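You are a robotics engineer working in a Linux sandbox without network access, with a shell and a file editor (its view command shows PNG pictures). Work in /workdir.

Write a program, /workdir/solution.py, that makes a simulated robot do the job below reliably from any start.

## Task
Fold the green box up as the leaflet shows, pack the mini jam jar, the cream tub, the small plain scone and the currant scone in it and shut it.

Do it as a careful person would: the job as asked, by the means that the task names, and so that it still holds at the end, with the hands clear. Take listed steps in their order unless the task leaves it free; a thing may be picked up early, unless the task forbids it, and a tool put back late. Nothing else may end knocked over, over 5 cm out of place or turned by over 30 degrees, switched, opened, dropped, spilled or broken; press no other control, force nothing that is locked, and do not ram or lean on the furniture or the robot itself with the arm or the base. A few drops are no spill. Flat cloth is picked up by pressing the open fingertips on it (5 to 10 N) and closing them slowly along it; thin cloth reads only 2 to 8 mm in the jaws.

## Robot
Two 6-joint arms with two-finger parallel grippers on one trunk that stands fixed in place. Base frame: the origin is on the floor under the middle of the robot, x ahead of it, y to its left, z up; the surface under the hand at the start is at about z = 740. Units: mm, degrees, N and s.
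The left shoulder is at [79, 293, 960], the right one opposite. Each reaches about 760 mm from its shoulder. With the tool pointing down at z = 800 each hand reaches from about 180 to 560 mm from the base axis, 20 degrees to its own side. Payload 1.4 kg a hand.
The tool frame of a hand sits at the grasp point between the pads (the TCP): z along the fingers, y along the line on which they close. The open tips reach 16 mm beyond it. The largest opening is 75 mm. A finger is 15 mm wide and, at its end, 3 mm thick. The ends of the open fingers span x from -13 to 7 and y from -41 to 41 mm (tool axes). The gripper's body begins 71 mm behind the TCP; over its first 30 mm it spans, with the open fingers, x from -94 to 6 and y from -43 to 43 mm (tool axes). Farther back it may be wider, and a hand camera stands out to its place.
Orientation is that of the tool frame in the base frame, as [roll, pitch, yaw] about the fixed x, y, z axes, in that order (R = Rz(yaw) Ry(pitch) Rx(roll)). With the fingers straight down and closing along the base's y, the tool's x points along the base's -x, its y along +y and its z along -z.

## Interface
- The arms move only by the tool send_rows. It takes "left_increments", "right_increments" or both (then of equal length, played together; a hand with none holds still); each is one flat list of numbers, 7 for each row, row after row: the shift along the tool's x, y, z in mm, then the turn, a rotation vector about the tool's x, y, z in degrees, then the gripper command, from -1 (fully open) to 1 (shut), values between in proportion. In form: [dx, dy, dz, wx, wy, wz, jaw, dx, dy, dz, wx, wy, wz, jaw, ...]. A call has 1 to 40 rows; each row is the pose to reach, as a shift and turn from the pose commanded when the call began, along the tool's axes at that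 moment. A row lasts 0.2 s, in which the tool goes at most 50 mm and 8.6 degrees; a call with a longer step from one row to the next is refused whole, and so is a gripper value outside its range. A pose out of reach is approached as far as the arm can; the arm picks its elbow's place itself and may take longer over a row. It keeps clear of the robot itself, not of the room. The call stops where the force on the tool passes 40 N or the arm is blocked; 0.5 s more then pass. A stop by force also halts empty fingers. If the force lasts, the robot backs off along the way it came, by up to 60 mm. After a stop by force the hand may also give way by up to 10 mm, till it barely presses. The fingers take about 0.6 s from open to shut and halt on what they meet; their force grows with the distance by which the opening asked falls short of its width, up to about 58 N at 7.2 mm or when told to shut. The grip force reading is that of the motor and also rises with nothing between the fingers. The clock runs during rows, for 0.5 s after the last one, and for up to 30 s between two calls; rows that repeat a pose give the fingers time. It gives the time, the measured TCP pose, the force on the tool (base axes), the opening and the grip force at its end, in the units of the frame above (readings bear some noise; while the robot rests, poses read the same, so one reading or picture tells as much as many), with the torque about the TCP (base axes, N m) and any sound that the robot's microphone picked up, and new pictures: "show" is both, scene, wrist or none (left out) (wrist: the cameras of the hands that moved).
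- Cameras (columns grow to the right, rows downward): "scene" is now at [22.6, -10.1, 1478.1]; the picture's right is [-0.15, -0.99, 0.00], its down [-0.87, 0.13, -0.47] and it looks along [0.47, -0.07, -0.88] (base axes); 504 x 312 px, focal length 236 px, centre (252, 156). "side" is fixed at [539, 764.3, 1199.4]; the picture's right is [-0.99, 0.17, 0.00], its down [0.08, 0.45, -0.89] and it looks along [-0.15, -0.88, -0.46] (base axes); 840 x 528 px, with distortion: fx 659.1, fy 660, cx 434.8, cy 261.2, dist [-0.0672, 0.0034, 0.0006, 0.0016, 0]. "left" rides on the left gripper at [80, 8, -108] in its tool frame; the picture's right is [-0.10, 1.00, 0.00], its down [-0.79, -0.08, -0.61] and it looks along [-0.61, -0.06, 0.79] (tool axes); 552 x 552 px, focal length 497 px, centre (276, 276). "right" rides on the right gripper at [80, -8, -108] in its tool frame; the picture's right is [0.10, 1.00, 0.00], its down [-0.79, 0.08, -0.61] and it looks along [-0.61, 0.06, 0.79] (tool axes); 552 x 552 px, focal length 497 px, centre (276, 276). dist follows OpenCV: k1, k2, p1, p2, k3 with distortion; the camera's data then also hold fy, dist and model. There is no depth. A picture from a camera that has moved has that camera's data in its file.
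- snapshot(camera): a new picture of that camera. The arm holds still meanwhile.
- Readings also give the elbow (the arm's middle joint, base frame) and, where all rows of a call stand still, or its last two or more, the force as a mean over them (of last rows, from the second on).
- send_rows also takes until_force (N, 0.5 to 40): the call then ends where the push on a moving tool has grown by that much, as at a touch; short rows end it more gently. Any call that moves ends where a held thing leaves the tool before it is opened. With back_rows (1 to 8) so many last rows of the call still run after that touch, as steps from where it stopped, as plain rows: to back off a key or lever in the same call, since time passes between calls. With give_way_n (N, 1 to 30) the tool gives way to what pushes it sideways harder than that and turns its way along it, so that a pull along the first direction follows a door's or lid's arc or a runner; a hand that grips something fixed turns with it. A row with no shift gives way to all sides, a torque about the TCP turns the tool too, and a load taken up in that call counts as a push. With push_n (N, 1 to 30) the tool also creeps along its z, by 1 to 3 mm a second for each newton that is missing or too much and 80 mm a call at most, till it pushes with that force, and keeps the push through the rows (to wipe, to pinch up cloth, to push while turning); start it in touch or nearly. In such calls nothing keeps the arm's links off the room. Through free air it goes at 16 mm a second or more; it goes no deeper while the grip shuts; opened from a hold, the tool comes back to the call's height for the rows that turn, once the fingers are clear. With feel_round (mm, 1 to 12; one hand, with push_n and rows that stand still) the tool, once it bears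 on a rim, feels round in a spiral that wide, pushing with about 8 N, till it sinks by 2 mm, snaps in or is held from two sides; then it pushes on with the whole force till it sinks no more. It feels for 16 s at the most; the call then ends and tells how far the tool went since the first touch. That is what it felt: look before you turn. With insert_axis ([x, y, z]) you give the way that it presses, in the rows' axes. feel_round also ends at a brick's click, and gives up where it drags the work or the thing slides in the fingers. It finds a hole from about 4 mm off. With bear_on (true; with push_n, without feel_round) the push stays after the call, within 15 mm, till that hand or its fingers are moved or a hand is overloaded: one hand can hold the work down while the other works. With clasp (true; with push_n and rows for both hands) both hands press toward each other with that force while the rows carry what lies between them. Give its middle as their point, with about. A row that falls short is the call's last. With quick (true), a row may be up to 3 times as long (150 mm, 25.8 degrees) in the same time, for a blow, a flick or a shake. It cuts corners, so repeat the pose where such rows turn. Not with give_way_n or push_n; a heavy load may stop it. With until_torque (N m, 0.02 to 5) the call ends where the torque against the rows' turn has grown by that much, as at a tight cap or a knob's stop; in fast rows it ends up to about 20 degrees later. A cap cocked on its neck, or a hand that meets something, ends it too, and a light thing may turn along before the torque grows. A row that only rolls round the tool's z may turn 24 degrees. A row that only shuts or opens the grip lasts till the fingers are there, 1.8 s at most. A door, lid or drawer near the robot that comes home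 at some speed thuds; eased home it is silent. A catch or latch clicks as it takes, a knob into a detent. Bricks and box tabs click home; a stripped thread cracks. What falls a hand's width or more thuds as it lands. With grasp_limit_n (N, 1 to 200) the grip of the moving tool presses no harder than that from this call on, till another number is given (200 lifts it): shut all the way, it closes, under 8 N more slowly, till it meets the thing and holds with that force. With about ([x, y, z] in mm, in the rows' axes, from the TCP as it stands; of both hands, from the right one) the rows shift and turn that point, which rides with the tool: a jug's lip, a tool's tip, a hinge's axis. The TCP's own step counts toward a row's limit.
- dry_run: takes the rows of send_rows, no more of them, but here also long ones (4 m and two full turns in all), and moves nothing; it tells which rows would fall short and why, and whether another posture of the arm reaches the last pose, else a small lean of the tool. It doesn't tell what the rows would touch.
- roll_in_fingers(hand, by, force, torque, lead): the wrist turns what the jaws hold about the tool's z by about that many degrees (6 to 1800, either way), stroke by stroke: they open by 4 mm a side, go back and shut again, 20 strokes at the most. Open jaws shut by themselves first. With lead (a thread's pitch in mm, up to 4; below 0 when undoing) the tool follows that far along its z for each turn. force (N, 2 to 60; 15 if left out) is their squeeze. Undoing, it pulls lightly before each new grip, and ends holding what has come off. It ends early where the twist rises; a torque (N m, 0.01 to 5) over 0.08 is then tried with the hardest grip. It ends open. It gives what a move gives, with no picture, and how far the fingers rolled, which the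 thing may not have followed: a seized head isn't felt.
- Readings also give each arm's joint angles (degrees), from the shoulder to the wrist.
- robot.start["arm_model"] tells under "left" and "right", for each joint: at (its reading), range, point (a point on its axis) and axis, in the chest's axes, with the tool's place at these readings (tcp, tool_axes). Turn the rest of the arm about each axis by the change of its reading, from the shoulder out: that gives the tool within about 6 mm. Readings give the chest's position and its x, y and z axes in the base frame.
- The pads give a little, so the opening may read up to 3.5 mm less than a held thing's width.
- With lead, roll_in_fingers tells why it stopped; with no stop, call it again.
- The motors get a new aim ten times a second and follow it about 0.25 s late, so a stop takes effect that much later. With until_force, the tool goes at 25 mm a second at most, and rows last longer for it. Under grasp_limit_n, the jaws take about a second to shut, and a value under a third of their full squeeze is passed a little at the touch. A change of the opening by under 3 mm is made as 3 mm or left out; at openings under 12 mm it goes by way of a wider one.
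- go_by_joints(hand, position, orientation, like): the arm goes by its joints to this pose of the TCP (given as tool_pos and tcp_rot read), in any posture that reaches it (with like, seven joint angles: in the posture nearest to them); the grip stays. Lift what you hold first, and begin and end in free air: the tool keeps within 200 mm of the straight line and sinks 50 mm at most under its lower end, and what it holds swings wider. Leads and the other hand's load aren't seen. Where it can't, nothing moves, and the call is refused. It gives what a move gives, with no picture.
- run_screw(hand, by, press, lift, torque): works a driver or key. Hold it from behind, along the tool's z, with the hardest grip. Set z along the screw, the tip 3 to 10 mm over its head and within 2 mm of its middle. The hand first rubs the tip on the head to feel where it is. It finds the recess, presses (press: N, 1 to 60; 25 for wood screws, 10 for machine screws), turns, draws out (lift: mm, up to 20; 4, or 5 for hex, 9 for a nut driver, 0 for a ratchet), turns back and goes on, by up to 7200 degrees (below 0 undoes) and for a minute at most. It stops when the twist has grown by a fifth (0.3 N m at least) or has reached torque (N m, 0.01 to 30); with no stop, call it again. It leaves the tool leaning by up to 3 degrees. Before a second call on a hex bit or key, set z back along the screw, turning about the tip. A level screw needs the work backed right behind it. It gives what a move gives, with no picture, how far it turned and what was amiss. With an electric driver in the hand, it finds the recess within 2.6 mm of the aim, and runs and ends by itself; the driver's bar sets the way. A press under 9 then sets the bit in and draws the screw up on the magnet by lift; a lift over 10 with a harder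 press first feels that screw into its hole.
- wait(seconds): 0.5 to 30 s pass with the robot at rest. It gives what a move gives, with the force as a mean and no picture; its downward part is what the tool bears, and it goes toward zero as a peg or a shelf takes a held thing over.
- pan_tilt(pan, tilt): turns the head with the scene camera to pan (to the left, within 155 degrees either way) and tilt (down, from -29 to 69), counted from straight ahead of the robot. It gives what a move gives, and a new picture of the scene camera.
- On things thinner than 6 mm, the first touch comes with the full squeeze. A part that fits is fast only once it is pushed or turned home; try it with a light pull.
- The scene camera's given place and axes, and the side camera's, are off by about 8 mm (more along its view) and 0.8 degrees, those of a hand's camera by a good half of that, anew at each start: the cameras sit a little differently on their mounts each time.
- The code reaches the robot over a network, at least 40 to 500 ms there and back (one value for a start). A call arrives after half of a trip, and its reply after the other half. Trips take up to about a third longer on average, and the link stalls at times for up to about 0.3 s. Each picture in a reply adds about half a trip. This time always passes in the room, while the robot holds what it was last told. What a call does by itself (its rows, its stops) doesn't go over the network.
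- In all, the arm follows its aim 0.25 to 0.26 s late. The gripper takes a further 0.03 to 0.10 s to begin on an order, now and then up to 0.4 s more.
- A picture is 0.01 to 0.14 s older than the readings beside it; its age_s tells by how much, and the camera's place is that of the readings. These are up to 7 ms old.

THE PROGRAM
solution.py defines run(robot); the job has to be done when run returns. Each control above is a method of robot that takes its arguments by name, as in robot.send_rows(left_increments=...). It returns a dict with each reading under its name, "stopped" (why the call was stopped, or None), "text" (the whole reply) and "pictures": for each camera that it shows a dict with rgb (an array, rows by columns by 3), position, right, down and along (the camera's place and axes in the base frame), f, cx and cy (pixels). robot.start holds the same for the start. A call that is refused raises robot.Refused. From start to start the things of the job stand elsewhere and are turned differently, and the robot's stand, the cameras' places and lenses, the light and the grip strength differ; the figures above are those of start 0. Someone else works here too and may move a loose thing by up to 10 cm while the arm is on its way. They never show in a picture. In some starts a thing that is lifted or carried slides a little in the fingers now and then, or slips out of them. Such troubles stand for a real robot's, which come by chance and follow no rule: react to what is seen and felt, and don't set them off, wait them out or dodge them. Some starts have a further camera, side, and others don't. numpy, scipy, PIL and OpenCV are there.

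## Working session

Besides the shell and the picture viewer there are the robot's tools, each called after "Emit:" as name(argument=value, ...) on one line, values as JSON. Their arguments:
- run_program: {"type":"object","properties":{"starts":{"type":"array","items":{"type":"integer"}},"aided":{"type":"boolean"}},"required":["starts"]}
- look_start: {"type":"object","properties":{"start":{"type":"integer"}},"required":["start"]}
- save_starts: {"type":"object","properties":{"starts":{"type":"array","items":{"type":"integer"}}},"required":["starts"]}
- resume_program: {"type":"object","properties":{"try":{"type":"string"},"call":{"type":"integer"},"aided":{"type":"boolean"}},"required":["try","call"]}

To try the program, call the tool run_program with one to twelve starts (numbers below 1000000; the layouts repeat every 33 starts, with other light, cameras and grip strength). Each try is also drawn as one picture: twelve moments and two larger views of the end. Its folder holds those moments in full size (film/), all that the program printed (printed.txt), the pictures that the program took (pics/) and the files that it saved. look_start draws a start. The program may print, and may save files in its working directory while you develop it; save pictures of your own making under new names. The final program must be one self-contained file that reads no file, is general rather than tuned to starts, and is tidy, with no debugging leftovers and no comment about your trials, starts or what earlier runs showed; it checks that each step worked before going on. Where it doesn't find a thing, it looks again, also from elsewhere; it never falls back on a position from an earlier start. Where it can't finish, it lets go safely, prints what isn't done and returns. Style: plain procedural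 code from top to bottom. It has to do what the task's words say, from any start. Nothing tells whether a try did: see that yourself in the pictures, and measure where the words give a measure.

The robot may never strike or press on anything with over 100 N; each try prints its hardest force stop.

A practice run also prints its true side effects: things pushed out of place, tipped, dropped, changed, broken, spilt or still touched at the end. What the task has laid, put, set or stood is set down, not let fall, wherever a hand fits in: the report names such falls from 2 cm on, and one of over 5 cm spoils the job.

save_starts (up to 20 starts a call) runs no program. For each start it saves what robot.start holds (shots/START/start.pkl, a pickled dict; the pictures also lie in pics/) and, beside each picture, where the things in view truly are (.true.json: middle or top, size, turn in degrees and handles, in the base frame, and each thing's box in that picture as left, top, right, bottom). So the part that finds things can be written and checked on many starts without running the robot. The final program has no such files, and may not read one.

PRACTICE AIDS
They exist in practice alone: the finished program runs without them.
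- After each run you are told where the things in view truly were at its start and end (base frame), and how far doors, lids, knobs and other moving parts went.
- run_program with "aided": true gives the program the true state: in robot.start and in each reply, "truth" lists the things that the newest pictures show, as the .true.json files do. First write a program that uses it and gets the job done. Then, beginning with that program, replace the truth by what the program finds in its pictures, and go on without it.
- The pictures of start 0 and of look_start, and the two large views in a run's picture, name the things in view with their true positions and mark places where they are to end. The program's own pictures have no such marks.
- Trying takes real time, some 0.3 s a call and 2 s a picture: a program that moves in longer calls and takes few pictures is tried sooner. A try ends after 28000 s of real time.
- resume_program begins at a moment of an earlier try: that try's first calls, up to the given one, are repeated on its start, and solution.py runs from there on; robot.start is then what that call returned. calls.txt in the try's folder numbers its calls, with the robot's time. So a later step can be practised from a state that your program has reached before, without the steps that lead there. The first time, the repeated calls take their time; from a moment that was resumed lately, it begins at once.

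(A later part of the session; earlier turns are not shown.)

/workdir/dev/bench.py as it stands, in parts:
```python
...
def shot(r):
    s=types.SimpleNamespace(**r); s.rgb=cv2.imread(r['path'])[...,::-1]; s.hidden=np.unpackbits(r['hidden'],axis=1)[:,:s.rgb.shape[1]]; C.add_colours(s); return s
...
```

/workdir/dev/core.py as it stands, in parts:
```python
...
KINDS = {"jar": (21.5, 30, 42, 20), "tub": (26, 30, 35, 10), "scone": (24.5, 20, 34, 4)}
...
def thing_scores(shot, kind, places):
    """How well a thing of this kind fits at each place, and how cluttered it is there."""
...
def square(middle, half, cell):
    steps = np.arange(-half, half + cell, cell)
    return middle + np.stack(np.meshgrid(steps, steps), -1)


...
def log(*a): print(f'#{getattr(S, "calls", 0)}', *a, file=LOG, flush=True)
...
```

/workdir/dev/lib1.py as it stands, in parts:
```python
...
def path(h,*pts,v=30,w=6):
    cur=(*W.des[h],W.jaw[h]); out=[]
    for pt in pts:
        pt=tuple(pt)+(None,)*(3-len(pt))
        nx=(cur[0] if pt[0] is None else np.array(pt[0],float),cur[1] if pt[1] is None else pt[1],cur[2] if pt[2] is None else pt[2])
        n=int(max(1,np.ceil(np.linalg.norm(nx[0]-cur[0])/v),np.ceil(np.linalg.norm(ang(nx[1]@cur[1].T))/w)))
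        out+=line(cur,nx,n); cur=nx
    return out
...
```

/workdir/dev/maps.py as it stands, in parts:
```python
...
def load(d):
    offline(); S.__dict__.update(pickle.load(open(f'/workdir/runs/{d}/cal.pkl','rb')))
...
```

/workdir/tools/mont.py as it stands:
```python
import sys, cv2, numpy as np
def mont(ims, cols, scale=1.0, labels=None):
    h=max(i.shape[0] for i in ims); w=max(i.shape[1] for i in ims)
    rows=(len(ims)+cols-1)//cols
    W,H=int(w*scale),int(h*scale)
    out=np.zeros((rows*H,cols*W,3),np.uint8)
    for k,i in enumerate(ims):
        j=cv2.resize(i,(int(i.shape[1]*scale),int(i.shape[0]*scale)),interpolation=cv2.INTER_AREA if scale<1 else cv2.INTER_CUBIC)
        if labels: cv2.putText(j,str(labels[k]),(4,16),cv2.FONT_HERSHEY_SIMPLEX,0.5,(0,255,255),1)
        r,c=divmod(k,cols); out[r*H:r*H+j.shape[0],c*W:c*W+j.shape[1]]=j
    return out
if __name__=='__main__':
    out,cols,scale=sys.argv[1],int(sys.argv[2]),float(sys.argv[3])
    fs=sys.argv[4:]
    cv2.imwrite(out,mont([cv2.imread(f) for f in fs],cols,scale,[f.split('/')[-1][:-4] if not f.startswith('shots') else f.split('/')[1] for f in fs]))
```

```bash
cd /workdir && for d in runs/09[3-69]_* runs/100_*; do [ -f $d/log.txt ] || continue; echo -n "$(basename $d): "; python3 - $d <<'E'
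import sys,re
L=open(sys.argv[1]+'/log.txt').read().split('\n'); out=[];last=''
on=False
for l in L:
    if 'SAVED fold_front_wall' in l: on=True
    if on and ' CMP ' in l:
        m=re.search(r' Ba=(\S+)',l); 
        if m: out.append(m[1])
    if on and 'SAVED' in l: out.append('|')
    if 'SAVED up' in l: break
print(' '.join(out))
E
done
```

```text
093_start330: 
093_start334: 
093_start335: 
093_start336: 
093_start338: 
093_start340: 
093_start342: 
093_start343: 
093_start348: 
093_start349: 
093_start350: 
093_start351: 
094_start348: 
095_start330: 
096_start377: 
096_start378: 
096_start379: 
096_start380: 
096_start387: 
096_start388: 
096_start389: 
096_start390: 
096_start391: 
096_start393: 
096_start394: 
096_start395: 
099_start396: | 17 17 12 20 24 29 32 31 31? | 31 31 31? | 89 |
099_start400: | 15 15 11 24 31 35 35 34 34? | 34 34 34 | 90 |
099_start408: | 17 17 12 26 32 36 36 35 35? | 35 35 35 | 89 |
099_start413: | 15 15 11 24 32 36 36 35 35? | 35 35 35 | 89 |
099_start417: | 17 17 12 21 26 30 33 33 32? | 32 32 32 | 90 |
099_start425: 
100_start339: | 17 17 13 25 32 36 36 35? | 35 35 35? | 89 |
100_start353: | 16 16 12 25 31 35 34 34? | 34 34 34 | 88 |
100_start378: | 17 17 12 25 31 35 35 34? | 34 34 34? | 89 |
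100_start425: | 17 17 12 26 32 37 40 40 40? 40? | 40/27 40/28 39? | 81 |
100_start77: | 17 17 12 23 30 33 33 32? | 32 32 32? | 89 |
100_start999: | 16 16 12 22 28 32 35 34 34? | 34 34 34? | 89 |
```

```bash
cd /workdir && ls runs/100_start425/pics | grep png | sed -n 25,60p | tr '\n' ' '; rm -f view/a.png; python3 tools/mont.py view/a.png 4 0.75 runs/100_start425/pics/0{67,69,87}_left.png runs/100_start425/pics/055_left.png 2>&1 | tail -1; cat dev/mk_looks.py | head -40
```

```text
064_scene.png 068_left.png 070_left.png 083_scene.png 085_left.png 088_left.png 090_scene.png 092_left.png 094_left.png 097_scene.png 099_left.png 101_left.png 104_scene.png 106_left.png 108_left.png 121_scene.png 125_right.png 127_right.png 139_scene.png 141_right.png 143_right.png 156_scene.png 163_scene.png 164_scene.png 171_scene.png 172_scene.png 179_scene.png 180_scene.png 187_scene.png 188_scene.png 194_scene.png 195_scene.png 201_scene.png 202_scene.png 204_left.png 206_left.png AttributeError: 'NoneType' object has no attribute 'shape'
"""recorded looks at things -> dev/looks.pkl"""
import sys,glob,json,pickle,re,os; sys.path.insert(0,'/workdir/dev')
from core import *
import core
from numpy import array
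offline(); R=[]
for d in sorted(glob.glob('/workdir/runs/*/')):
    if int(d.split('/')[-2][:3])<92 or not os.path.exists(d+'cal.pkl'): continue
    f=d+('laid_out.pkl' if os.path.exists(d+'laid_out.pkl') else 'ready.pkl' if os.path.exists(d+'ready.pkl') else 'cal.pkl')
    S.__dict__.update(pickle.load(open(f,'rb')))
    calls=[l.split() for l in open(d+'calls.txt')]; ns=[int(c[0]) for c in calls if len(c)>3 and c[3] in('snapshot','pan_tilt')]
    pics=sorted(p for p in glob.glob(d+'pics/*.png') if not p.split('/')[-1].startswith('000'))
    if len(ns)!=len(pics): print(d,len(ns),len(pics)); continue
    pic=dict(zip(ns,pics)); last=None; J={h:joints_for(h,rest_pose(h))[0] for h in HANDS}; scenes=0
    for l in open(d+'log.txt'):
        m=re.match(r'#(\d+) (close|spotted|grasp) (.*)',l)
        if not m: continue
        n=int(m[1])
        if m[2]=='grasp': lean=float(m[3].split()[-1]); last=None; continue
        j=json.load(open(pic[n][:-3]+'json')); j['rgb']=cv2.imread(pic[n])[...,::-1]; cam=pic[n].split('_')[-1][:-4]; Q=dict(J)
        if m[2]=='close':
            name,rest_=m[3].split(' [',1); found=eval('['+rest_.replace('] [','],['))[1]
            eye,view=given_camera(j); axes=view@S.arm[cam].mount[1].T; place=eye-axes@S.arm[cam].mount[0]
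            Q[cam],mg=solve_joints(cam,place,axes,joints_for(cam,pose_of(place,axes))[0])
            if last is None and not found: print('not seen',pic[n]); continue
            info=dict(kind=THINGS[name],second=last is not None,place=found[0] if last is None else last,got=found[0] if found else None,lean=lean); last=info['place']
        else:
            things=eval(m[3].rsplit(' [',1)[0]); scenes+=1
            if len(things)<4 or scenes not in (1,4,9): continue
            info=dict(things=things)
        core.link_angles=lambda h:Q[h]; S.reply={h+'_finger_gap':75 for h in HANDS}
        s=take(cam,j); R.append(dict(info,path=pic[n],camera=cam,eye=s.eye,view=s.view,f=s.f,centre=s.centre,hidden=np.packbits(s.hidden,axis=1),box=S.x[BOX].copy()))
pickle.dump(R,open('/workdir/dev/looks.pkl','wb')); print(len(R),sum(r['camera']=='scene' for r in R),sum(r.get('second',False) for r in R))
```

```bash
cd /workdir && rm -f view/a.png; python3 tools/mont.py view/a.png 4 0.75 runs/100_start425/pics/{070,085,088,108}_left.png
```

```text
(no output)
```

View /workdir/view/a.png

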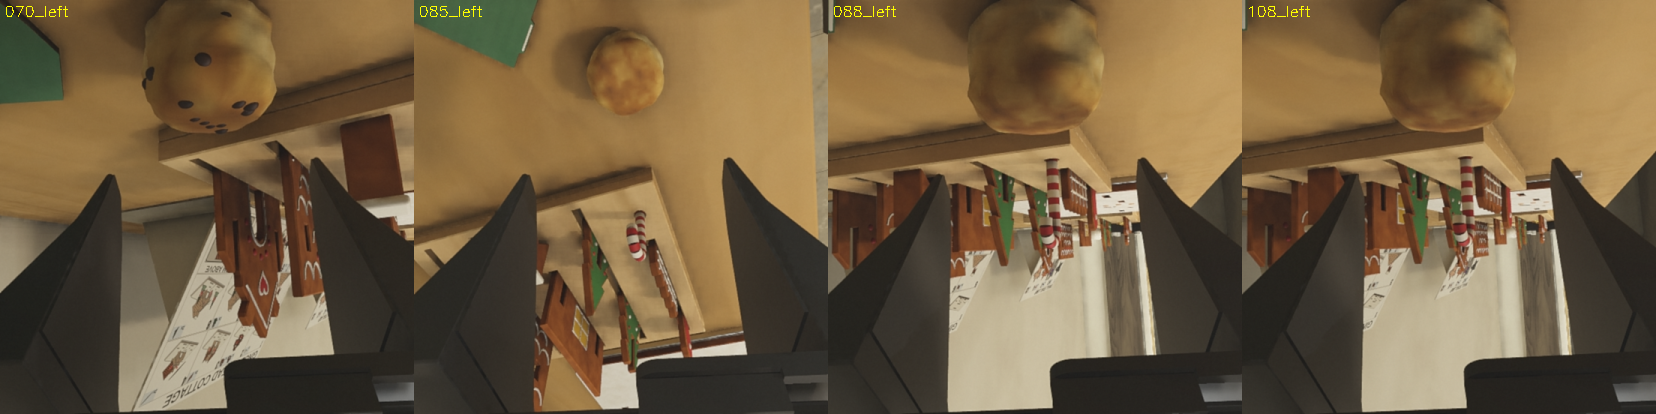

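```bash
cd /workdir && cat dev/bench.py; sed -n 1,75p src/d_see.py; time python3 dev/mk_looks.py | tail -5
```

```text
"""bench.py [override.py] [hand] [scene] : margins of the thing detector on recorded pictures"""
import os; os.environ['OMP_NUM_THREADS']=os.environ['OPENBLAS_NUM_THREADS']='1'
import sys,pickle,types; sys.path.insert(0,'/workdir/dev')
import core as C, data
from core import *
SHOW[0]=False; np.set_printoptions(precision=2)
for a in sys.argv[1:]:
    if a.endswith('.py'): exec(open(a).read(),C.__dict__)
R=pickle.load(open('/workdir/dev/looks.pkl','rb'))
def shot(r):
    s=types.SimpleNamespace(**r); s.rgb=cv2.imread(r['path'])[...,::-1]; s.hidden=np.unpackbits(r['hidden'],axis=1)[:,:s.rgb.shape[1]]; C.add_colours(s); return s
def scores(s,kind,places):
    fit,cl=C.thing_scores(s,kind,places); return fit-(0.8 if s.camera=='scene' else 0.3)*cl
def hand(r):
    s=shot(r); span=14 if r['second'] else 60; st=np.arange(-span-75,span+75,1.5); P=r['place']+np.stack(np.meshgrid(st,st),-1)
    f=[p for p in C.spot_things(s,r["kind"],P,0.05,shyness=.3) if np.linalg.norm(p-r['place'])<40]; sc=scores(s,r['kind'],P); d=np.linalg.norm(P-r['place'],axis=2)
    way=r['place']-s.eye[:2]; el=np.degrees(np.arctan2(s.eye[2]-35,np.linalg.norm(way))); way/=np.linalg.norm(way); e=f[0]-r['place'] if f else np.array([99,99.])
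    return r['kind'],r['second'],el,sc[d<14].max(),e@way,e@way[::-1]*0+np.cross(np.r_[way,0],np.r_[e,0])[2],r['path'][14:]
def scene(k):
    if isinstance(k,dict): s=shot(k); T=[(THINGS[n],p) for n,p in k['things'].items()]; tag=k['path'][14:].replace('/pics','')[:-10]
    else:
        st,T=data.load(k); s=C.take('scene',st['pictures']['scene']); T=[(kind,t['xy']) for n,t in T.items() for kind in KINDS if kind in n]; tag=k
    out=[]
    for kind in os.environ.get('K','jar tub scone').split():
        sc=scores(s,kind,TABLE)
        for p in [p for kk,p in T if kk==kind]:
            d=np.linalg.norm(TABLE-p,axis=2); px=project(s,np.array([[*(p+o),30] for o in ((0,0),(25,0),(-25,0),(0,25),(0,-25))]))
            if sample(s.hidden,px,1).max()==0: out.append((kind,True,float(sc[d<30].max()),tag))
            sc[d<(55 if '097_' in str(tag) else 45)]=0
        out.append((kind,False,float(sc.max()),(tag,*TABLE[np.unravel_index(sc.argmax(),sc.shape)].astype(int).tolist())))
    return out
if __name__=='__main__':
    import multiprocessing as M
    with M.Pool(2) as Pl:
        if 'hand' in sys.argv:
            H=Pl.map(hand,[r for r in R if r['camera']!='scene'])
            for kind in KINDS:
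                for second,lo,hi in ((False,0,91),(True,38,91),(True,0,38)):
                    h=[x for x in H if x[0]==kind and x[1]==second and lo<x[2]<=hi]
                    if not h: continue
                    a=np.array([x[2:6] for x in h]); w=min(h,key=lambda x:x[3])
                    print(f'{kind:5} {"2nd" if second else "1st"} n={len(h):3} el {a[:,0].min():.0f}-{a[:,0].max():.0f} score',np.percentile(a[:,1],(0,10,50)).round(2),'along',np.percentile(a[:,2],(0,10,50,90,100)).round(1),'across',np.percentile(a[:,3],(0,50,100)).round(1),w[-1])
        if 'scene' in sys.argv:
            for name,ks in (('runs',[r for r in R if r['camera']=='scene']),('shots',data.STARTS)):
                O=sum(Pl.map(scene,ks),[])
                for kind in os.environ.get('K','jar tub scone').split():
                    print(name,kind,'true',[(round(o[2],2),o[3]) for o in sorted((o for o in O if o[:2]==(kind,True)),key=lambda o:o[2])[:4]],'\n      false',[(round(o[2],2),o[3]) for o in sorted((o for o in O if o[:2]==(kind,False)),key=lambda o:-o[2])[:3]])
# ---------------------------------------------------------------- seeing the box

def given_camera(picture):
    view = Rotation.from_matrix(np.array([picture[k] for k in ("right", "down", "along")]).T)
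    return TABLE_AXES @ (np.array(picture["position"]) - TABLE_ORIGIN), TABLE_AXES @ view.as_matrix()


def project(shot, points):
    local = (points - shot.eye) @ shot.view
    return local[..., :2] / np.maximum(local[..., 2:], 1) * shot.f + shot.centre


def rays(shot, pixels):
    flat = (np.asarray(pixels, float) - shot.centre) / shot.f
    return np.concatenate([flat, np.ones_like(flat[..., :1])], -1) @ shot.view.T


def sample(image, pixels, outside=0.0):
    return ndimage.map_coordinates(image, [pixels[..., 1] - 0.5, pixels[..., 0] - 0.5], np.float32,
                                   order=1, cval=outside)


def aim_camera(shot):
    """Set a picture's camera by the estimate, and how its place and turn depend on the estimate."""
    slope = np.zeros((6, SIZE))
    if shot.camera == "scene":
        shot.eye, shot.view = shot.given[0] + S.x[HEAD][:3], turn(S.x[HEAD][3:]) @ shot.given[1]
        slope[:, HEAD] = np.eye(6)
    else:
        errors, (offset, view) = arm_errors(shot.camera), S.arm[shot.camera].mount
        place, axes, points, joint_axes, frames = chain(shot.camera, shot.joints, errors)
        shot.eye, shot.view = place + axes @ (offset + errors[26:29]), axes @ turn(errors[29:]) @ view
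        turns = np.r_[joint_axes, [X, Y]]
        shifts = np.radians(np.cross(turns, shot.eye - np.r_[points, points[:1], points[:1]]))
        own = slope[:, ARM[shot.camera]:ARM[shot.camera] + 32]
        own[:, [0, 1, 2, 3, 4, 5, 24, 25]] = np.c_[shifts, turns].T
        own[:3, 6:24] = np.hstack([np.eye(3), *frames[:5]])
        own[:3, 26:29] = own[3:, 29:] = axes
    shot.slope = slope


def cover(shot, mask, spheres):
    depths = (spheres[:, :3] - shot.eye) @ shot.view[:, 2]
    for centre, radius, depth in zip(project(shot, spheres[:, :3]), spheres[:, 3], depths):
        if depth > radius and abs(centre).max() < 3000:
            stretch = np.sqrt(1 + np.sum(((centre - shot.centre) / shot.f) ** 2))
            cv2.circle(mask, np.int32(centre).tolist(), int(radius * shot.f / depth * stretch), 1, -1)


def robot_mask(shot):
    """Where the robot's own parts hide the table in a picture."""
    mask = np.zeros(shot.rgb.shape[:2], np.uint8)
    for hand in HANDS:
        gap = S.reply[hand + "_finger_gap"]
        if hand != shot.camera:
            cover(shot, mask, body_spheres(hand, link_angles(hand), gap) + (0, 0, 0, 6))
            continue
        place, axes = true_pose(hand)
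        parts = [[(8, y, z) for y in (-47, 47) for z in (-64, -80)] + [(-94, -47, -64), (-94, 47, -64)]]
        for s in (-1, 1):
            parts.append([(x, s * (gap / 2 + y), z) for x, thick, z in
                          ((8, 3, 16), (-5, 3, 16), (8, 25, -50), (8, 25, -66), (-94, 25, -50))
                          for y in (0, thick)])
        for part in parts:
            hull = cv2.convexHull(np.int32(project(shot, place + np.array(part) @ axes.T)))
            cv2.fillConvexPoly(mask, hull, 1)
            cv2.polylines(mask, [hull], True, 1, 14 if S.arm[hand].mounted else 50)
    return mask


def steady_picture(camera):
    """A picture taken once the arm has stopped swinging, which takes longer when it is stretched out."""
    if camera != "scene" and read_joints(camera)[2] < 65:
        call("wait", seconds=1.2)
    for _ in range(6):
757 107 321
real	0m20.136s
user	0m18.411s
sys	0m1.338s
```

```bash
cd /workdir && cat > dev/t_second.py <<'E'
import os; os.environ['OMP_NUM_THREADS']=os.environ['OPENBLAS_NUM_THREADS']='1'
import sys; sys.path.insert(0,'/workdir/dev')
from bench import *
def one(r):
    s=shot(r); P=C.square(r['place'],110,1.5); fit,cl=C.thing_scores(s,r['kind'],P); d=np.linalg.norm(P-r['place'],axis=2)
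    way=r['place']-s.eye[:2]; el=np.degrees(np.arctan2(s.eye[2]-35,np.linalg.norm(way))); way/=np.linalg.norm(way); acr=np.array([-way[1],way[0]])
    f=lambda o,sc: float(sc[np.linalg.norm(P-r['place']-o,axis=2)<4].max())
    sc=fit-.3*cl
    return r['kind'],el,[f(0*way,fit),float(sc[d<14].max())]+[f(k*way,fit) for k in (-60,-40,-25,25,40)]+[max(f(k*acr,fit),f(-k*acr,fit)) for k in (15,22,30)],r['path'][14:],r['got'] is None
if __name__=='__main__':
    import multiprocessing as M
    with M.Pool(2) as Pl: H=Pl.map(one,[r for r in R if r.get('second')])
    pickle.dump(H,open('/tmp/second.pkl','wb'))
    print('cols: fit@0 best<14 | along -60 -40 -25 25 40 | across 15 22 30')
    for kind in KINDS:
        for lo,hi in ((38,91),(0,38)):
            h=[x for x in H if x[0]==kind and lo<x[1]<=hi]; a=np.array([x[2] for x in h])
            print(kind,lo,len(h)); 
            for q in (0,10,50,90,100): print('   ',q,np.percentile(a,q,axis=0).round(2))
            print('   worst',[(round(x[2][0],2),round(x[2][1],2),round(x[1]),x[3]) for x in sorted(h,key=lambda x:x[2][0])[:6]])
E
time python3 dev/t_second.py; grep -h -A8 "close .* \[\] \[\]" runs/09[2-9]*/log.txt runs/100*/log.txt | grep -E "close|spotted" | cut -c1-150 | head -70
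```

```text
cols: fit@0 best<14 | along -60 -40 -25 25 40 | across 15 22 30
jar 38 44
    0 [-0.05 -0.12 -0.23 -0.17 -0.07 -0.07 -0.06 -0.   -0.    0.  ]
    10 [ 0.83  0.79 -0.19 -0.05  0.17  0.23 -0.02  0.45  0.19  0.  ]
    50 [ 0.95  0.88 -0.15  0.    0.3   0.33  0.03  0.56  0.24  0.02]
    90 [ 0.97  0.91 -0.06  0.04  0.36  0.39  0.08  0.62  0.3   0.06]
    100 [0.98 0.96 0.   0.06 0.4  0.68 0.26 0.73 0.39 0.21]
   worst [(-0.05, -0.08, 41, '092_start359/pics/049_right.png'), (-0.03, -0.12, 41, '096_start387/pics/363_right.png'), (0.0, -0.05, 42, '096_start395/pics/096_right.png'), (0.69, 0.88, 43, '093_start334/pics/054_right.png'), (0.81, 0.76, 42, '096_start395/pics/102_right.png'), (0.87, 0.87, 42, '100_start425/pics/051_right.png')]
jar 0 48
    0 [-0.07 -0.15 -0.22 -0.07 -0.05  0.    0.   -0.03 -0.01 -0.01]
    10 [ 0.75  0.65 -0.13  0.09  0.3   0.27  0.05  0.43  0.17 -0.01]
    50 [ 0.86  0.76 -0.03  0.21  0.42  0.46  0.19  0.48  0.2   0.  ]
    90 [0.91 0.85 0.04 0.27 0.49 0.54 0.26 0.54 0.23 0.03]
    100 [0.97 0.94 0.64 0.43 0.68 0.61 0.31 0.6  0.28 0.07]
   worst [(-0.07, -0.15, 20, '099_start400/pics/363_right.png'), (-0.01, -0.12, 23, '093_start349/pics/358_right.png'), (0.0, -0.08, 24, '096_start379/pics/358_right.png'), (0.0, -0.08, 21, '092_start333/pics/377_right.png'), (0.62, 0.63, 20, '092_start333/pics/383_right.png'), (0.8, 0.66, 19, '092_start337/pics/359_right.png')]
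tub 38 42
    0 [ 0.   -0.07 -0.25 -0.26 -0.02  0.   -0.08  0.    0.    0.  ]
    10 [ 0.86  0.79 -0.17 -0.12  0.17  0.21 -0.04  0.57  0.3   0.1 ]
    50 [ 0.9   0.86 -0.14 -0.06  0.25  0.26 -0.01  0.64  0.34  0.13]
    90 [ 0.93  0.88 -0.07 -0.03  0.29  0.3   0.01  0.7   0.4   0.17]
    100 [0.99 0.95 0.   0.   0.39 0.68 0.21 0.79 0.51 0.24]
   worst [(0.0, -0.07, 42, '092_start347/pics/064_right.png'), (0.71, 0.95, 44, '093_start334/pics/091_right.png'), (0.81, 0.79, 42, '092_start347/pics/072_right.png'), (0.85, 0.83, 40, '092_start333/pics/399_right.png'), (0.86, 0.78, 45, '100_start353/pics/053_right.png'), (0.87, 0.79, 46, '092_start353/pics/051_right.png')]
tub 0 28
    0 [ 0.68  0.57 -0.24 -0.02  0.22  0.15 -0.04  0.48  0.21  0.1 ]
    10 [ 0.73  0.63 -0.24  0.    0.25  0.23 -0.03  0.5   0.22  0.1 ]
    50 [ 0.82  0.74 -0.22  0.04  0.3   0.29  0.05  0.56  0.3   0.11]
    90 [ 0.88  0.82 -0.19  0.08  0.36  0.36  0.07  0.63  0.35  0.14]
    100 [ 0.94  0.88 -0.18  0.1   0.44  0.43  0.16  0.66  0.39  0.18]
   worst [(0.68, 0.57, 22, '093_start336/pics/382_right.png'), (0.72, 0.6, 20, '093_start342/pics/379_right.png'), (0.73, 0.6, 21, '096_start377/pics/353_right.png'), (0.73, 0.65, 18, '099_start417/pics/357_right.png'), (0.77, 0.7, 22, '099_start413/pics/373_right.png'), (0.77, 0.73, 22, '093_start340/pics/374_right.png')]
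scone 38 70
    0 [-0.   -0.05 -0.16 -0.25  0.01 -0.04 -0.1  -0.   -0.   -0.02]
    10 [ 0.61  0.57 -0.11 -0.18  0.07  0.17 -0.05  0.41  0.19  0.02]
    50 [ 0.69  0.64 -0.05 -0.12  0.15  0.28 -0.    0.47  0.26  0.07]
    90 [ 0.79  0.73 -0.01 -0.    0.23  0.34  0.07  0.54  0.31  0.12]
    100 [ 0.84  0.76 -0.    0.03  0.37  0.48  0.26  0.58  0.34  0.15]
   worst [(-0.0, -0.05, 40, '100_start378/pics/407_left.png'), (0.55, 0.53, 39, '093_start343/pics/418_left.png'), (0.59, 0.55, 39, '099_start417/pics/413_left.png'), (0.59, 0.55, 40, '092_start337/pics/377_left.png'), (0.6, 0.57, 41, '099_start413/pics/428_left.png'), (0.6, 0.56, 41, '093_start351/pics/394_left.png')]
scone 0 89
    0 [-0.02 -0.05 -0.22 -0.24 -0.05 -0.02 -0.06  0.01  0.02 -0.08]
    10 [ 0.54  0.5  -0.16 -0.16  0.07  0.27  0.01  0.34  0.15  0.  ]
    50 [ 0.66  0.63 -0.09 -0.04  0.17  0.37  0.09  0.44  0.23  0.05]
    90 [ 0.75  0.71 -0.03  0.06  0.32  0.51  0.26  0.52  0.29  0.11]
    100 [0.78 0.74 0.14 0.52 0.5  0.75 0.49 0.57 0.34 0.16]
   worst [(-0.02, -0.05, 22, '092_start352/pics/357_left.png'), (0.01, -0.04, 24, '096_start393/pics/065_left.png'), (0.4, 0.37, 19, '100_start425/pics/101_left.png'), (0.43, 0.41, 19, '100_start425/pics/088_left.png'), (0.44, 0.42, 19, '100_start425/pics/094_left.png'), (0.46, 0.43, 19, '100_start425/pics/108_left.png')]
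#342 close jar [] []
#344 spotted {'jar': array([347., 299.])} []
#346 close jar [array([6.7, 8.9])] [array([353.8, 308.2])]
#348 close jar [array([-7., -6.])] [array([346.8, 302.2])]
#350 closed jar r tip [437.8 -84.   10.4] err [ 0.8 -2.5 -1.6] F [ 0.5 -0.9  0.7] gap 42.2 
#324 close jar [] []
#326 spotted {'jar': array([436., 490.])} []
#329 close jar [array([2. , 2.4])] [array([437.8, 492.4])]
#331 close jar [] []
#333 spotted {'jar': array([436., 490.])} []
#336 close jar [array([2.3, 2. ])] [array([437.8, 492.3])]
#338 close jar [] []
#340 spotted {'jar': array([436., 490.])} []
#343 close jar [array([2.4, 2.3])] [array([437.9, 492.1])]
#345 close jar [] []
#347 spotted {'jar': array([435., 490.])} []
#350 close jar [array([2.8, 2.4])] [array([437.9, 492. ])]
#352 close jar [array([ 2.5, 12.2])] [array([440.4, 504.2])]
#354 closed jar r tip [407.3 115.   10.2] err [ 0.3 -2.1 -1.8] F [0.6 0.4 0.9] gap 42.6 
#51 close tub [] []
#53 spotted {'tub': array([240., 258.])} []
#55 close tub [array([-2.9,  1.1])] [array([236.9, 259.1])]
#57 close tub [array([-6.9,  0.2])] [array([230. , 259.3])]
#59 closed tub r tip [326.4  -6.9  11.5] err [-1.9 -3.6 -0.5] F [ 0.4 -1.   2.8] gap 50.1 
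#66 spotted {'jar': array([263., 508.]), 'tub': array([364., 339.]), 'first scone': array([-406.,  528.]), 'second scone': array([-284.,  556.])} []
#324 close second scone [] []
#326 spotted {'second scone': array([-331.,  349.])} []
#328 close second scone [array([0.6, 1.5])] [array([-330.4,  350.7])]
#330 close second scone [array([-1.8, -0.8])] [array([-332.3,  349.9])]
#332 closed second scone l tip [-334.9  -34.9    9.6] err [ 1.4 -1.6 -2.4] F [-0.7 -0.1  1.3] gap 38.2 
#40 close jar [] []
#42 spotted {'jar': array([223., 411.])} []
#44 close jar [array([7. , 1.7])] [array([229.5, 412.3])]
#46 close jar [array([ 1.1, -3.4])] [array([230.6, 408.9])]
#48 closed jar r tip [ 264.7 -338.5   10. ] err [-0.2 -1.9 -2. ] F [-0.4 -1.2  1.8] gap 42.5 
#55 spotted {'jar': array([277., 408.]), 'tub': array([-64., 226.]), 'first scone': array([-428.,  286.]), 'second scone': array([-444.,  458.])} []
#325 close jar [] []
#327 spotted {'jar': array([299., 504.])} []
#330 close jar [array([2.4, 1.8])] [array([301.3, 506.1])]
#332 close jar [array([-0.7,  5.2])] [array([300.6, 511.3])]
#334 closed jar r tip [304.4 121.3  11.9] err [ 0.3 -0.6 -0.1] F [-0.2  0.1  2.4] gap 42.5 
#319 close jar [] []
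#321 spotted {'jar': array([415., 432.])} []
#323 close jar [array([2.4, 3.9])] [array([417.6, 436.2])]
#325 close jar [] []
#327 spotted {'jar': array([415., 432.])} []
#329 close jar [array([2.1, 3.3])] [array([417.3, 435.5])]
#331 close jar [] []
#333 spotted {'jar': array([415., 432.])} []
#335 close jar [array([2.2, 3.3])] [array([417.4, 435.5])]
#337 close jar [] []
#339 spotted {'jar': array([415., 432.])} []
#341 close jar [array([2.3, 2.9])] [array([417.5, 435.2])]
#343 close jar [array([1.3, 9.8])] [array([418.8, 445. ])]
#345 closed jar r tip [422.1  51.5  11.2] err [-1.2 -2.4 -0.8] F [ 0.4 -0.7  1.1] gap 42.3 
#324 close jar [] []
#326 spotted {'jar': array([426., 450.])} []
#328 close jar [array([3.9, 1.6])] [array([429.8, 451.5])]
#330 close jar [array([-1.2,  2.2])] [array([428.6, 453.6])]
#332 closed jar r tip [366.4  65.3  10.5] err [-0.8 -1.6 -1.5] F [ 0.6 -0.1  3.1] gap 42.2 
#330 close jar [] []
#332 spotted {'jar': array([496., 509.])} []
#335 close jar [array([2.9, 3.2])] [array([498.5, 512.3])]
#337 close jar [array([ 0.3, -0.2])] [array([498.7, 512.1])]
#339 closed jar r tip [472.9 119.7  11.2] err [ 0.3 -1.3 -0.8] F [-0.3 -0.2  1.8] gap 42.1 
#53 close first scone [] []
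#55 spotted {'first scone': array([-90., 718.])} []
#56 spotted {'first scone': array([-91., 718.])} []
#59 close first scone [array([-1.5,  5.4])] [array([-92.3, 723.7])]
#62 close first scone [array([ 1.8, 11.7])] [array([-90.5, 735.4])]
real	0m9.012s
user	0m16.278s
sys	0m0.531s
```

```bash
cd /workdir && cat > dev/t_second2.py <<'E'
import os; os.environ['OMP_NUM_THREADS']=os.environ['OPENBLAS_NUM_THREADS']='1'
import sys; sys.path.insert(0,'/workdir/dev')
from bench import *
def one(r):
    s=shot(r); P=C.square(r['place'],130,1.5); fit,cl=C.thing_scores(s,r['kind'],P)
    way=r['place']-s.eye[:2]; el=np.degrees(np.arctan2(s.eye[2]-35,np.linalg.norm(way))); way/=np.linalg.norm(way); acr=np.array([-way[1],way[0]])
    def f(o):
        d=np.linalg.norm(P-r['place']-o,axis=2); return float(fit[d<5].max()/max(fit[d<30].max(),0.5))
    return r['kind'],el,[f(0*way)]+[f(k*way) for k in (-40,-25,-15,15,25,40)]+[max(f(k*acr),f(-k*acr)) for k in (10,15,22,30)],r['path'][14:],r['got'] is None
if __name__=='__main__':
    import multiprocessing as M
    with M.Pool(2) as Pl: H=Pl.map(one,[r for r in R if r.get('second')])
    H=[h for h in H if h[2][0]>0.15]
    print('cols: @0 | along -40 -25 -15 15 25 40 | across 10 15 22 30')
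    for kind in KINDS:
        for lo,hi in ((38,91),(0,38)):
            h=[x for x in H if x[0]==kind and lo<x[1]<=hi]; a=np.array([x[2] for x in h])
            print(kind,lo,len(h)); 
            for q in (0,50,90,100): print('   ',q,np.percentile(a,q,axis=0).round(2))
            print('   worst',[(round(x[2][0],2),round(x[1]),x[3]) for x in sorted(h,key=lambda x:x[2][0])[:5]])
E
python3 dev/t_second2.py
```

```text
cols: @0 | along -40 -25 -15 15 25 40 | across 10 15 22 30
jar 38 41
    0 [ 0.76 -0.3   0.08  0.31  0.51  0.26 -0.06  0.68  0.52  0.24  0.02]
    50 [1.   0.04 0.35 0.71 0.69 0.38 0.08 0.88 0.64 0.29 0.05]
    90 [1.   0.07 0.42 0.8  0.79 0.44 0.14 0.92 0.71 0.37 0.1 ]
    100 [1.   0.1  0.49 0.85 1.   0.76 0.3  0.99 0.82 0.46 0.15]
   worst [(0.76, 43, '093_start334/pics/054_right.png'), (1.0, 42, '100_start425/pics/051_right.png'), (1.0, 41, '100_start77/pics/065_right.png'), (1.0, 42, '092_start333/pics/069_right.png'), (1.0, 39, '092_start337/pics/068_right.png')]
jar 0 44
    0 [0.9  0.04 0.31 0.59 0.52 0.33 0.04 0.81 0.55 0.25 0.01]
    50 [1.   0.34 0.52 0.77 0.79 0.56 0.3  0.87 0.61 0.27 0.04]
    90 [1.   0.38 0.61 0.87 0.87 0.65 0.36 0.91 0.67 0.31 0.06]
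    100 [1.   0.52 0.96 1.   0.95 0.67 0.4  0.94 0.71 0.35 0.1 ]
   worst [(0.9, 20, '092_start333/pics/383_right.png'), (0.99, 24, '096_start391/pics/362_right.png'), (1.0, 20, '099_start400/pics/375_right.png'), (1.0, 19, '092_start337/pics/359_right.png'), (1.0, 21, '092_start339/pics/359_right.png')]
tub 38 41
    0 [ 0.76 -0.49 -0.01  0.23  0.48  0.2  -0.12  0.69  0.55  0.33  0.12]
    50 [ 1.   -0.06  0.31  0.75  0.66  0.32  0.01  0.94  0.75  0.42  0.18]
    90 [ 1.   -0.02  0.36  0.8   0.76  0.37  0.05  0.97  0.8   0.49  0.21]
    100 [1.   0.01 0.49 0.91 1.   0.72 0.23 1.   0.92 0.6  0.3 ]
   worst [(0.76, 44, '093_start334/pics/091_right.png'), (0.98, 42, '092_start347/pics/072_right.png'), (0.98, 40, '092_start333/pics/399_right.png'), (1.0, 42, '093_start340/pics/087_right.png'), (1.0, 42, '092_start333/pics/051_right.png')]
tub 0 28
    0 [ 0.98 -0.    0.27  0.45  0.63  0.27 -0.07  0.86  0.63  0.34  0.13]
    50 [1.   0.09 0.4  0.78 0.75 0.4  0.09 0.94 0.73 0.39 0.16]
    90 [1.   0.16 0.47 0.84 0.82 0.44 0.12 0.97 0.81 0.46 0.19]
    100 [1.   0.23 0.6  0.96 0.92 0.54 0.23 0.98 0.83 0.51 0.24]
   worst [(0.98, 18, '099_start417/pics/357_right.png'), (1.0, 19, '092_start337/pics/341_right.png'), (1.0, 21, '092_start339/pics/341_right.png'), (1.0, 20, '092_start359/pics/141_right.png'), (1.0, 22, '093_start336/pics/382_right.png')]
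scone 38 69
    0 [ 0.95 -0.45  0.05  0.5   0.55  0.18 -0.17  0.84  0.63  0.3   0.  ]
    50 [ 1.   -0.19  0.26  0.74  0.8   0.45  0.02  0.92  0.7   0.41  0.13]
    90 [ 1.   -0.    0.4   0.86  0.89  0.53  0.18  0.97  0.79  0.49  0.22]
    100 [1.   0.09 0.55 0.96 0.98 0.71 0.36 0.99 0.85 0.54 0.26]
   worst [(0.95, 40, '093_start340/pics/393_left.png'), (0.98, 40, '093_start340/pics/407_left.png'), (0.99, 40, '093_start348/pics/050_left.png'), (0.99, 41, '096_start377/pics/392_left.png'), (0.99, 41, '096_start393/pics/383_left.png')]
scone 0 87
    0 [ 0.78 -0.47 -0.08  0.22  0.53  0.22 -0.1   0.58  0.33  0.13 -0.06]
    50 [ 1.   -0.06  0.32  0.76  0.91  0.59  0.19  0.92  0.71  0.39  0.1 ]
    90 [1.   0.13 0.5  0.89 0.97 0.83 0.44 0.97 0.8  0.49 0.2 ]
    100 [1.   0.73 0.75 1.   1.   0.98 0.86 0.99 0.83 0.56 0.24]
   worst [(0.78, 17, '099_start417/pics/377_left.png'), (0.81, 19, '100_start425/pics/101_left.png'), (0.87, 19, '100_start425/pics/088_left.png'), (0.9, 19, '100_start425/pics/094_left.png'), (0.93, 19, '100_start425/pics/108_left.png')]
```

```bash
cd /workdir && grep -h -B1 "SAVED fold_left" runs/099*/log.txt runs/100*/log.txt | grep CMP | cut -c1-120; rm -f view/a.png; python3 - <<'E'
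import cv2,numpy as np
ims=[]
for n in ('358','367','371','380','384','390','396','405','414'):
    im=cv2.imread(f'/workdir/runs/100_start425/pics/{n}_scene.png')[20:220,110:410]; im=cv2.resize(im,None,fx=2,fy=2,interpolation=cv2.INTER_CUBIC); cv2.putText(im,n,(5,20),0,.6,(0,255,255)); ims.append(im)
cv2.imwrite('/workdir/view/a.png',np.vstack([np.hstack(ims[i:i+3]) for i in (0,3,6)]))
E
```

```text
#259 CMP  [ 37.  364.   -1.6] d[-10.  -12.8   0.4] Fl=30 Fr=88? Ba=31? lOu=41/39 lFrEa=95/92 lBaEa=91/89 rFrEa=-38 rBaEa
#252 CMP  [  8.2 383.1   0.1] d[-1.8  1.1  1.1] Fr=87? Ba=34? lOu=42/40 lFrEa=94/92 lBaEa=90/88 rFrEa=-35 rBaEa=91/89
#240 CMP  [ 28.6 382.1  -0.1] d[-5.4 -3.9  0.9] Fr=88? Ba=35? lOu=42/40 lFrEa=95/92 lBaEa=91/89 rFrEa=-38 rBaEa=87/89
#262 CMP  [  7.  383.1   0. ] d[-1.  -0.9  0. ] Fr=88? Ba=35? lOu=42/40 lFrEa=94/92 lBaEa=91/89 rFrEa=-35 rBaEa=87/89
#249 CMP  [ 74.1 384.8  -0.6] d[-4.9 -6.2  0.4] Fr=88? Ba=32? lOu=42/40 lFrEa=93/90 lBaEa=90/88 rFrEa=-34 rBaEa=87/89
#231 CMP  [ 40.5 382.6  -0.7] d[-0.5 -5.4  0.3] Fr=88? Ba=35? lOu=42/40 lFrEa=95/92 lBaEa=91/89 rFrEa=-36 rBaEa=87/89
#276 CMP  [  3.  384.   -0.8] d[-7.  -4.   1.2] Fr=88? Ba=34? lOu=41/40 lFrEa=94/91 lBaEa=90/88 rFrEa=-35 rBaEa=87/90
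#240 CMP  [  6.9 383.3  -0.6] d[-0.1 -3.7  0.4] Fr=88? Ba=34? lOu=41/40 lFrEa=94/91 lBaEa=91/90 rFrEa=-37 rBaEa=87/89
#350 CMP  [-79.3 335.4   1.5] d[ 4.7 -4.3 -0.5] Fl=35/30 Fr=88? Ba=40? lOu=42/40 lFrEa=94/92 lBaEa=91/89 rFrEa=-22/-15 r
#264 CMP  [ 42.9 380.3  -0.1] d[-2.1 -1.7  0.9] Fr=88? Ba=32? lOu=42/40 lFrEa=93/91 lBaEa=91/89 rFrEa=-37 rBaEa=90
#269 CMP  [ 58.9 381.7  -0.9] d[-3.1 -5.3  0.1] Fr=87? Ba=34? lOu=41/39 lFrEa=93/91 lBaEa=91/89 rFrEa=-37 rBaEa=89
```

View /workdir/view/a.png

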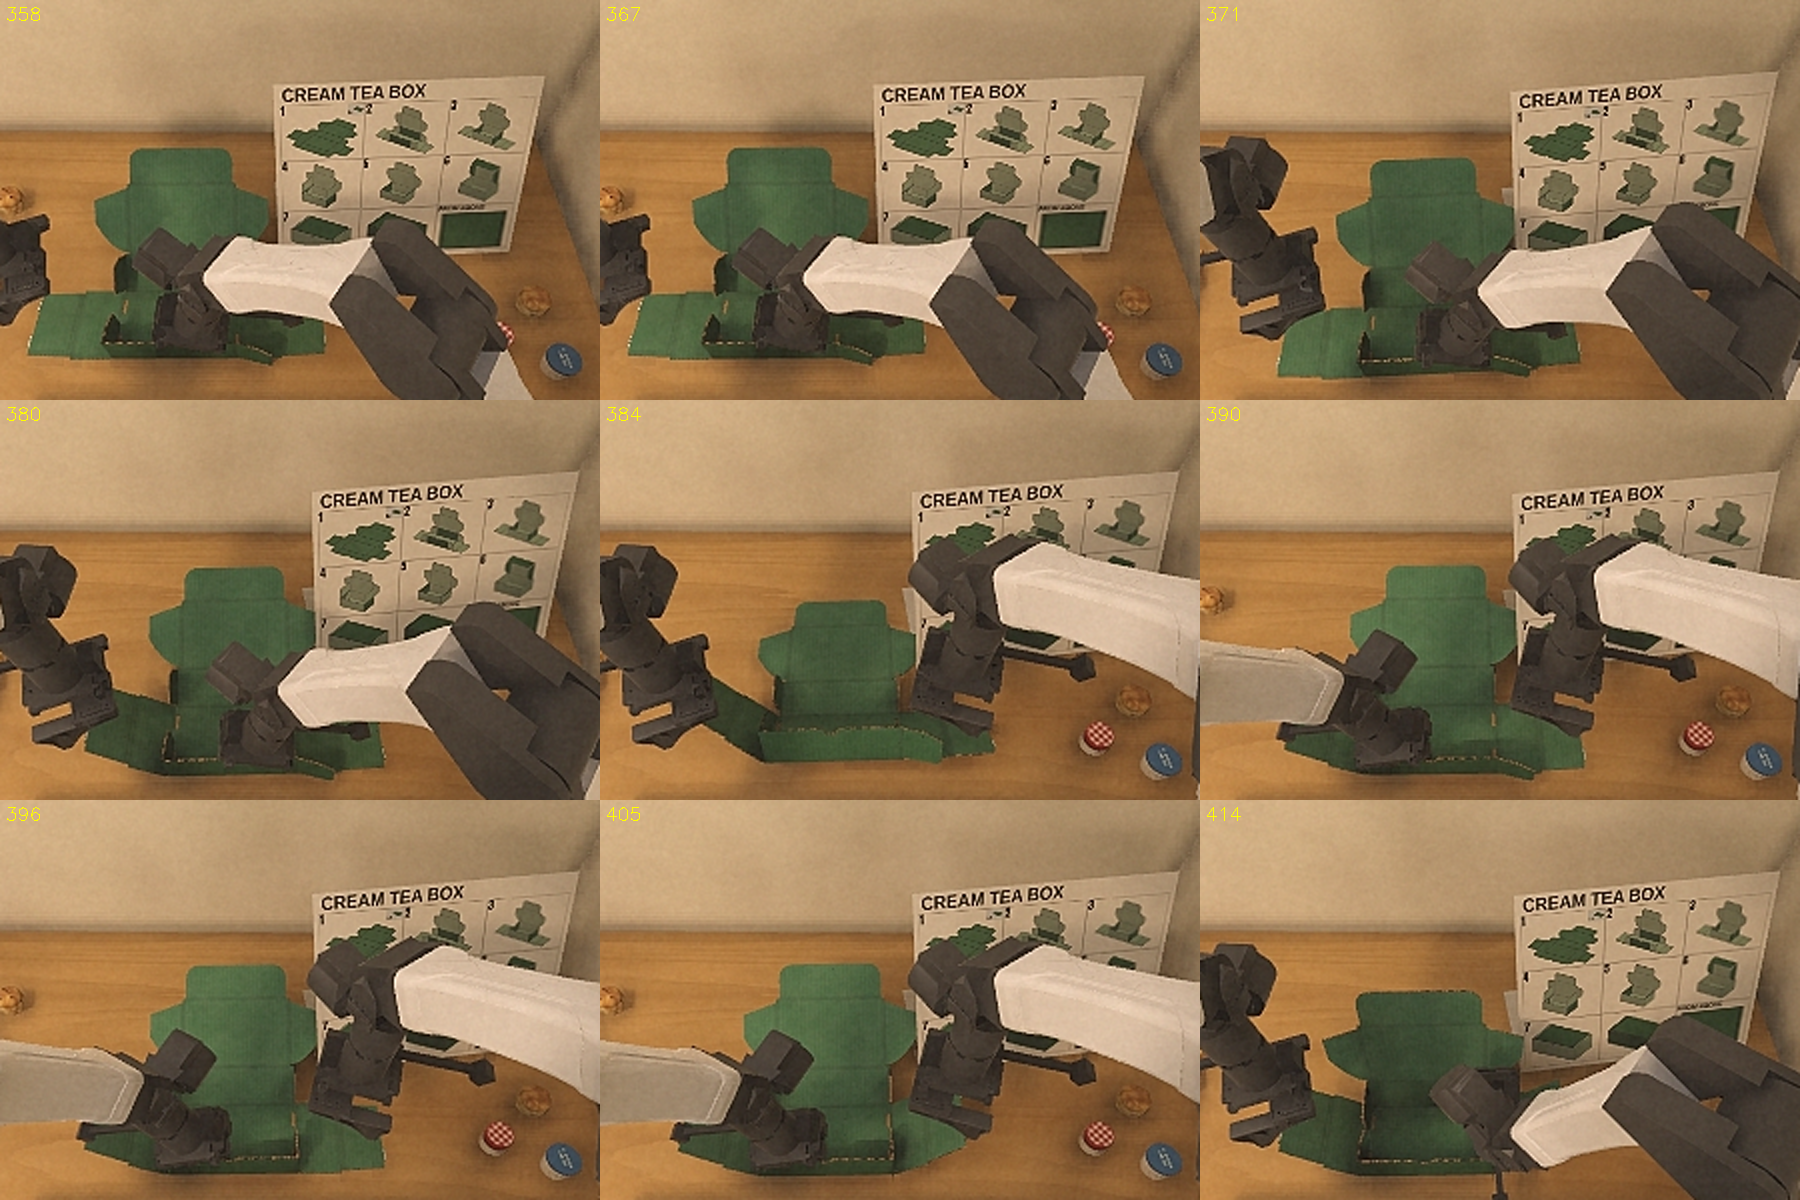

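```bash
cd /workdir && cat tools/leafwhen.py; python3 tools/leafwhen.py 100_start425 | cut -c1-1500; cat dev/world.py | head -30; python3 -c "
import pickle; L=pickle.load(open('/workdir/dev/leaf.pkl','rb')); print({k:v.round() for k,v in L.items() if k in (29,21,17,4,18,3,20,1)})"
```

```text
import sys,glob,json,cv2,numpy as np
rows=[]
for d in sys.argv[1:]:
    d='/workdir/runs/'+d; fs=sorted(glob.glob(d+'/pics/*_scene.png'))[2:]
    hp=lambda i: i-cv2.GaussianBlur(i,(0,0),4)
    rgb=cv2.imread(fs[0]).astype(int); g=(rgb[...,1]>rgb[...,2]+8); g[:, :240]=0
    n,l,st,c=cv2.connectedComponentsWithStats(g.astype(np.uint8)); c=c[1:][(st[1:,4]>60)&(st[1:,4]<900)]
    x,y=np.median(c,0).astype(int); x0,y0=max(x-45,0),max(y-30,0); cut=lambda f: hp(cv2.imread(f,0).astype(np.float32))[y0:y+25,x0:x+35]
    T=cut(fs[0]); sc=[float(cv2.matchTemplate(cut(f),T,cv2.TM_CCOEFF_NORMED)[0,0]) for f in fs]
    top=np.maximum.accumulate(sc[::-1])[::-1]; ks=[k for k in range(1,len(fs)) if top[k]<top[k-1]-0.03 and k<len(fs)-3]
    print(d[14:],[(fs[k-1][-13:-10],fs[k][-13:-10],round(top[k],2)) for k in ks])
    if ks: k=max(ks,key=lambda k:top[k-1]-top[k]); rows.append(np.hstack([cv2.imread(fs[j])[20:260,100:] for j in (0,k-1,k,-1)]))
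cv2.imwrite('/workdir/view/a.png',np.vstack(rows))
100_start425 [('156', '163', np.float64(0.96)), ('232', '237', np.float64(0.16)), ('244', '251', np.float64(0.04))]
"""layouts from the saved starts: obstacles by the gingerbread stand's place"""
import sys; sys.path.insert(0,'/workdir/dev')
import numpy as np
ITEMS={'cane':(86,-100,31,8,84),'fence':(2,-100,75,7,53),'fir':(48,-50,60,7,94),'fir2':(-48,-50,60,7,83),'chimney':(83,0,36,28,67),'side':(-31,0,128,7,81),'roof':(0,50,136,7,108),'gable':(0,100,136,7,142),'rack':(0,0,210,240,22)}
def boxes(s):
    x,y=s; B={'rack '+n:((x+a-w/2,y+b-d/2,0),(x+a+w/2,y+b+d/2,h)) for n,(a,b,w,d,h) in ITEMS.items()}
    x0,y0=35+1.29*(x+620),592+1.35*(y-399)
    for i in range(6): B[f'leaflet {i}']=((x0,y0+30*i,0),(x0+430,y0+200,22+43*i))
    B['leaflet r']=((x0+220,y0-25,0),(x0+440,y0+30,30))
    B.update({'gleaf':((x-420,y+190,0),(x+30,y+330,290)),'board':((x-420,y-200,0),(x-160,y+80,20)),'wall':((x+1160,-500,-500),(x+2000,1500,1500))})
    return B
def wood(s,eye,P):
    x,y=s; ok=(P[...,0]<x+1145)&(P[...,1]>y-250)&(P[...,1]<y+400)
    d=np.dstack([P,np.zeros(P.shape[:2])])-eye
    for n,(lo,hi) in boxes(s).items():
        a,b=(np.array(lo)-eye)/d,(np.array(hi)-eye)/d
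        t0,t1=np.minimum(a,b).max(-1),np.maximum(a,b).min(-1); ok&=~((t0<=t1)&(t0<1.001)&(t1>0))
    return ok
{1: array([ 25., 694.,  -6.]), 3: array([ 45., 670.,  -8.]), 4: array([ 73., 661.,  -7.]), 17: array([103., 584.,   2.]), 18: array([ 15., 682.,   5.]), 20: array([123., 597.,   1.]), 21: array([259., 527.,   2.]), 29: array([ -0., 471.,  10.])}
```

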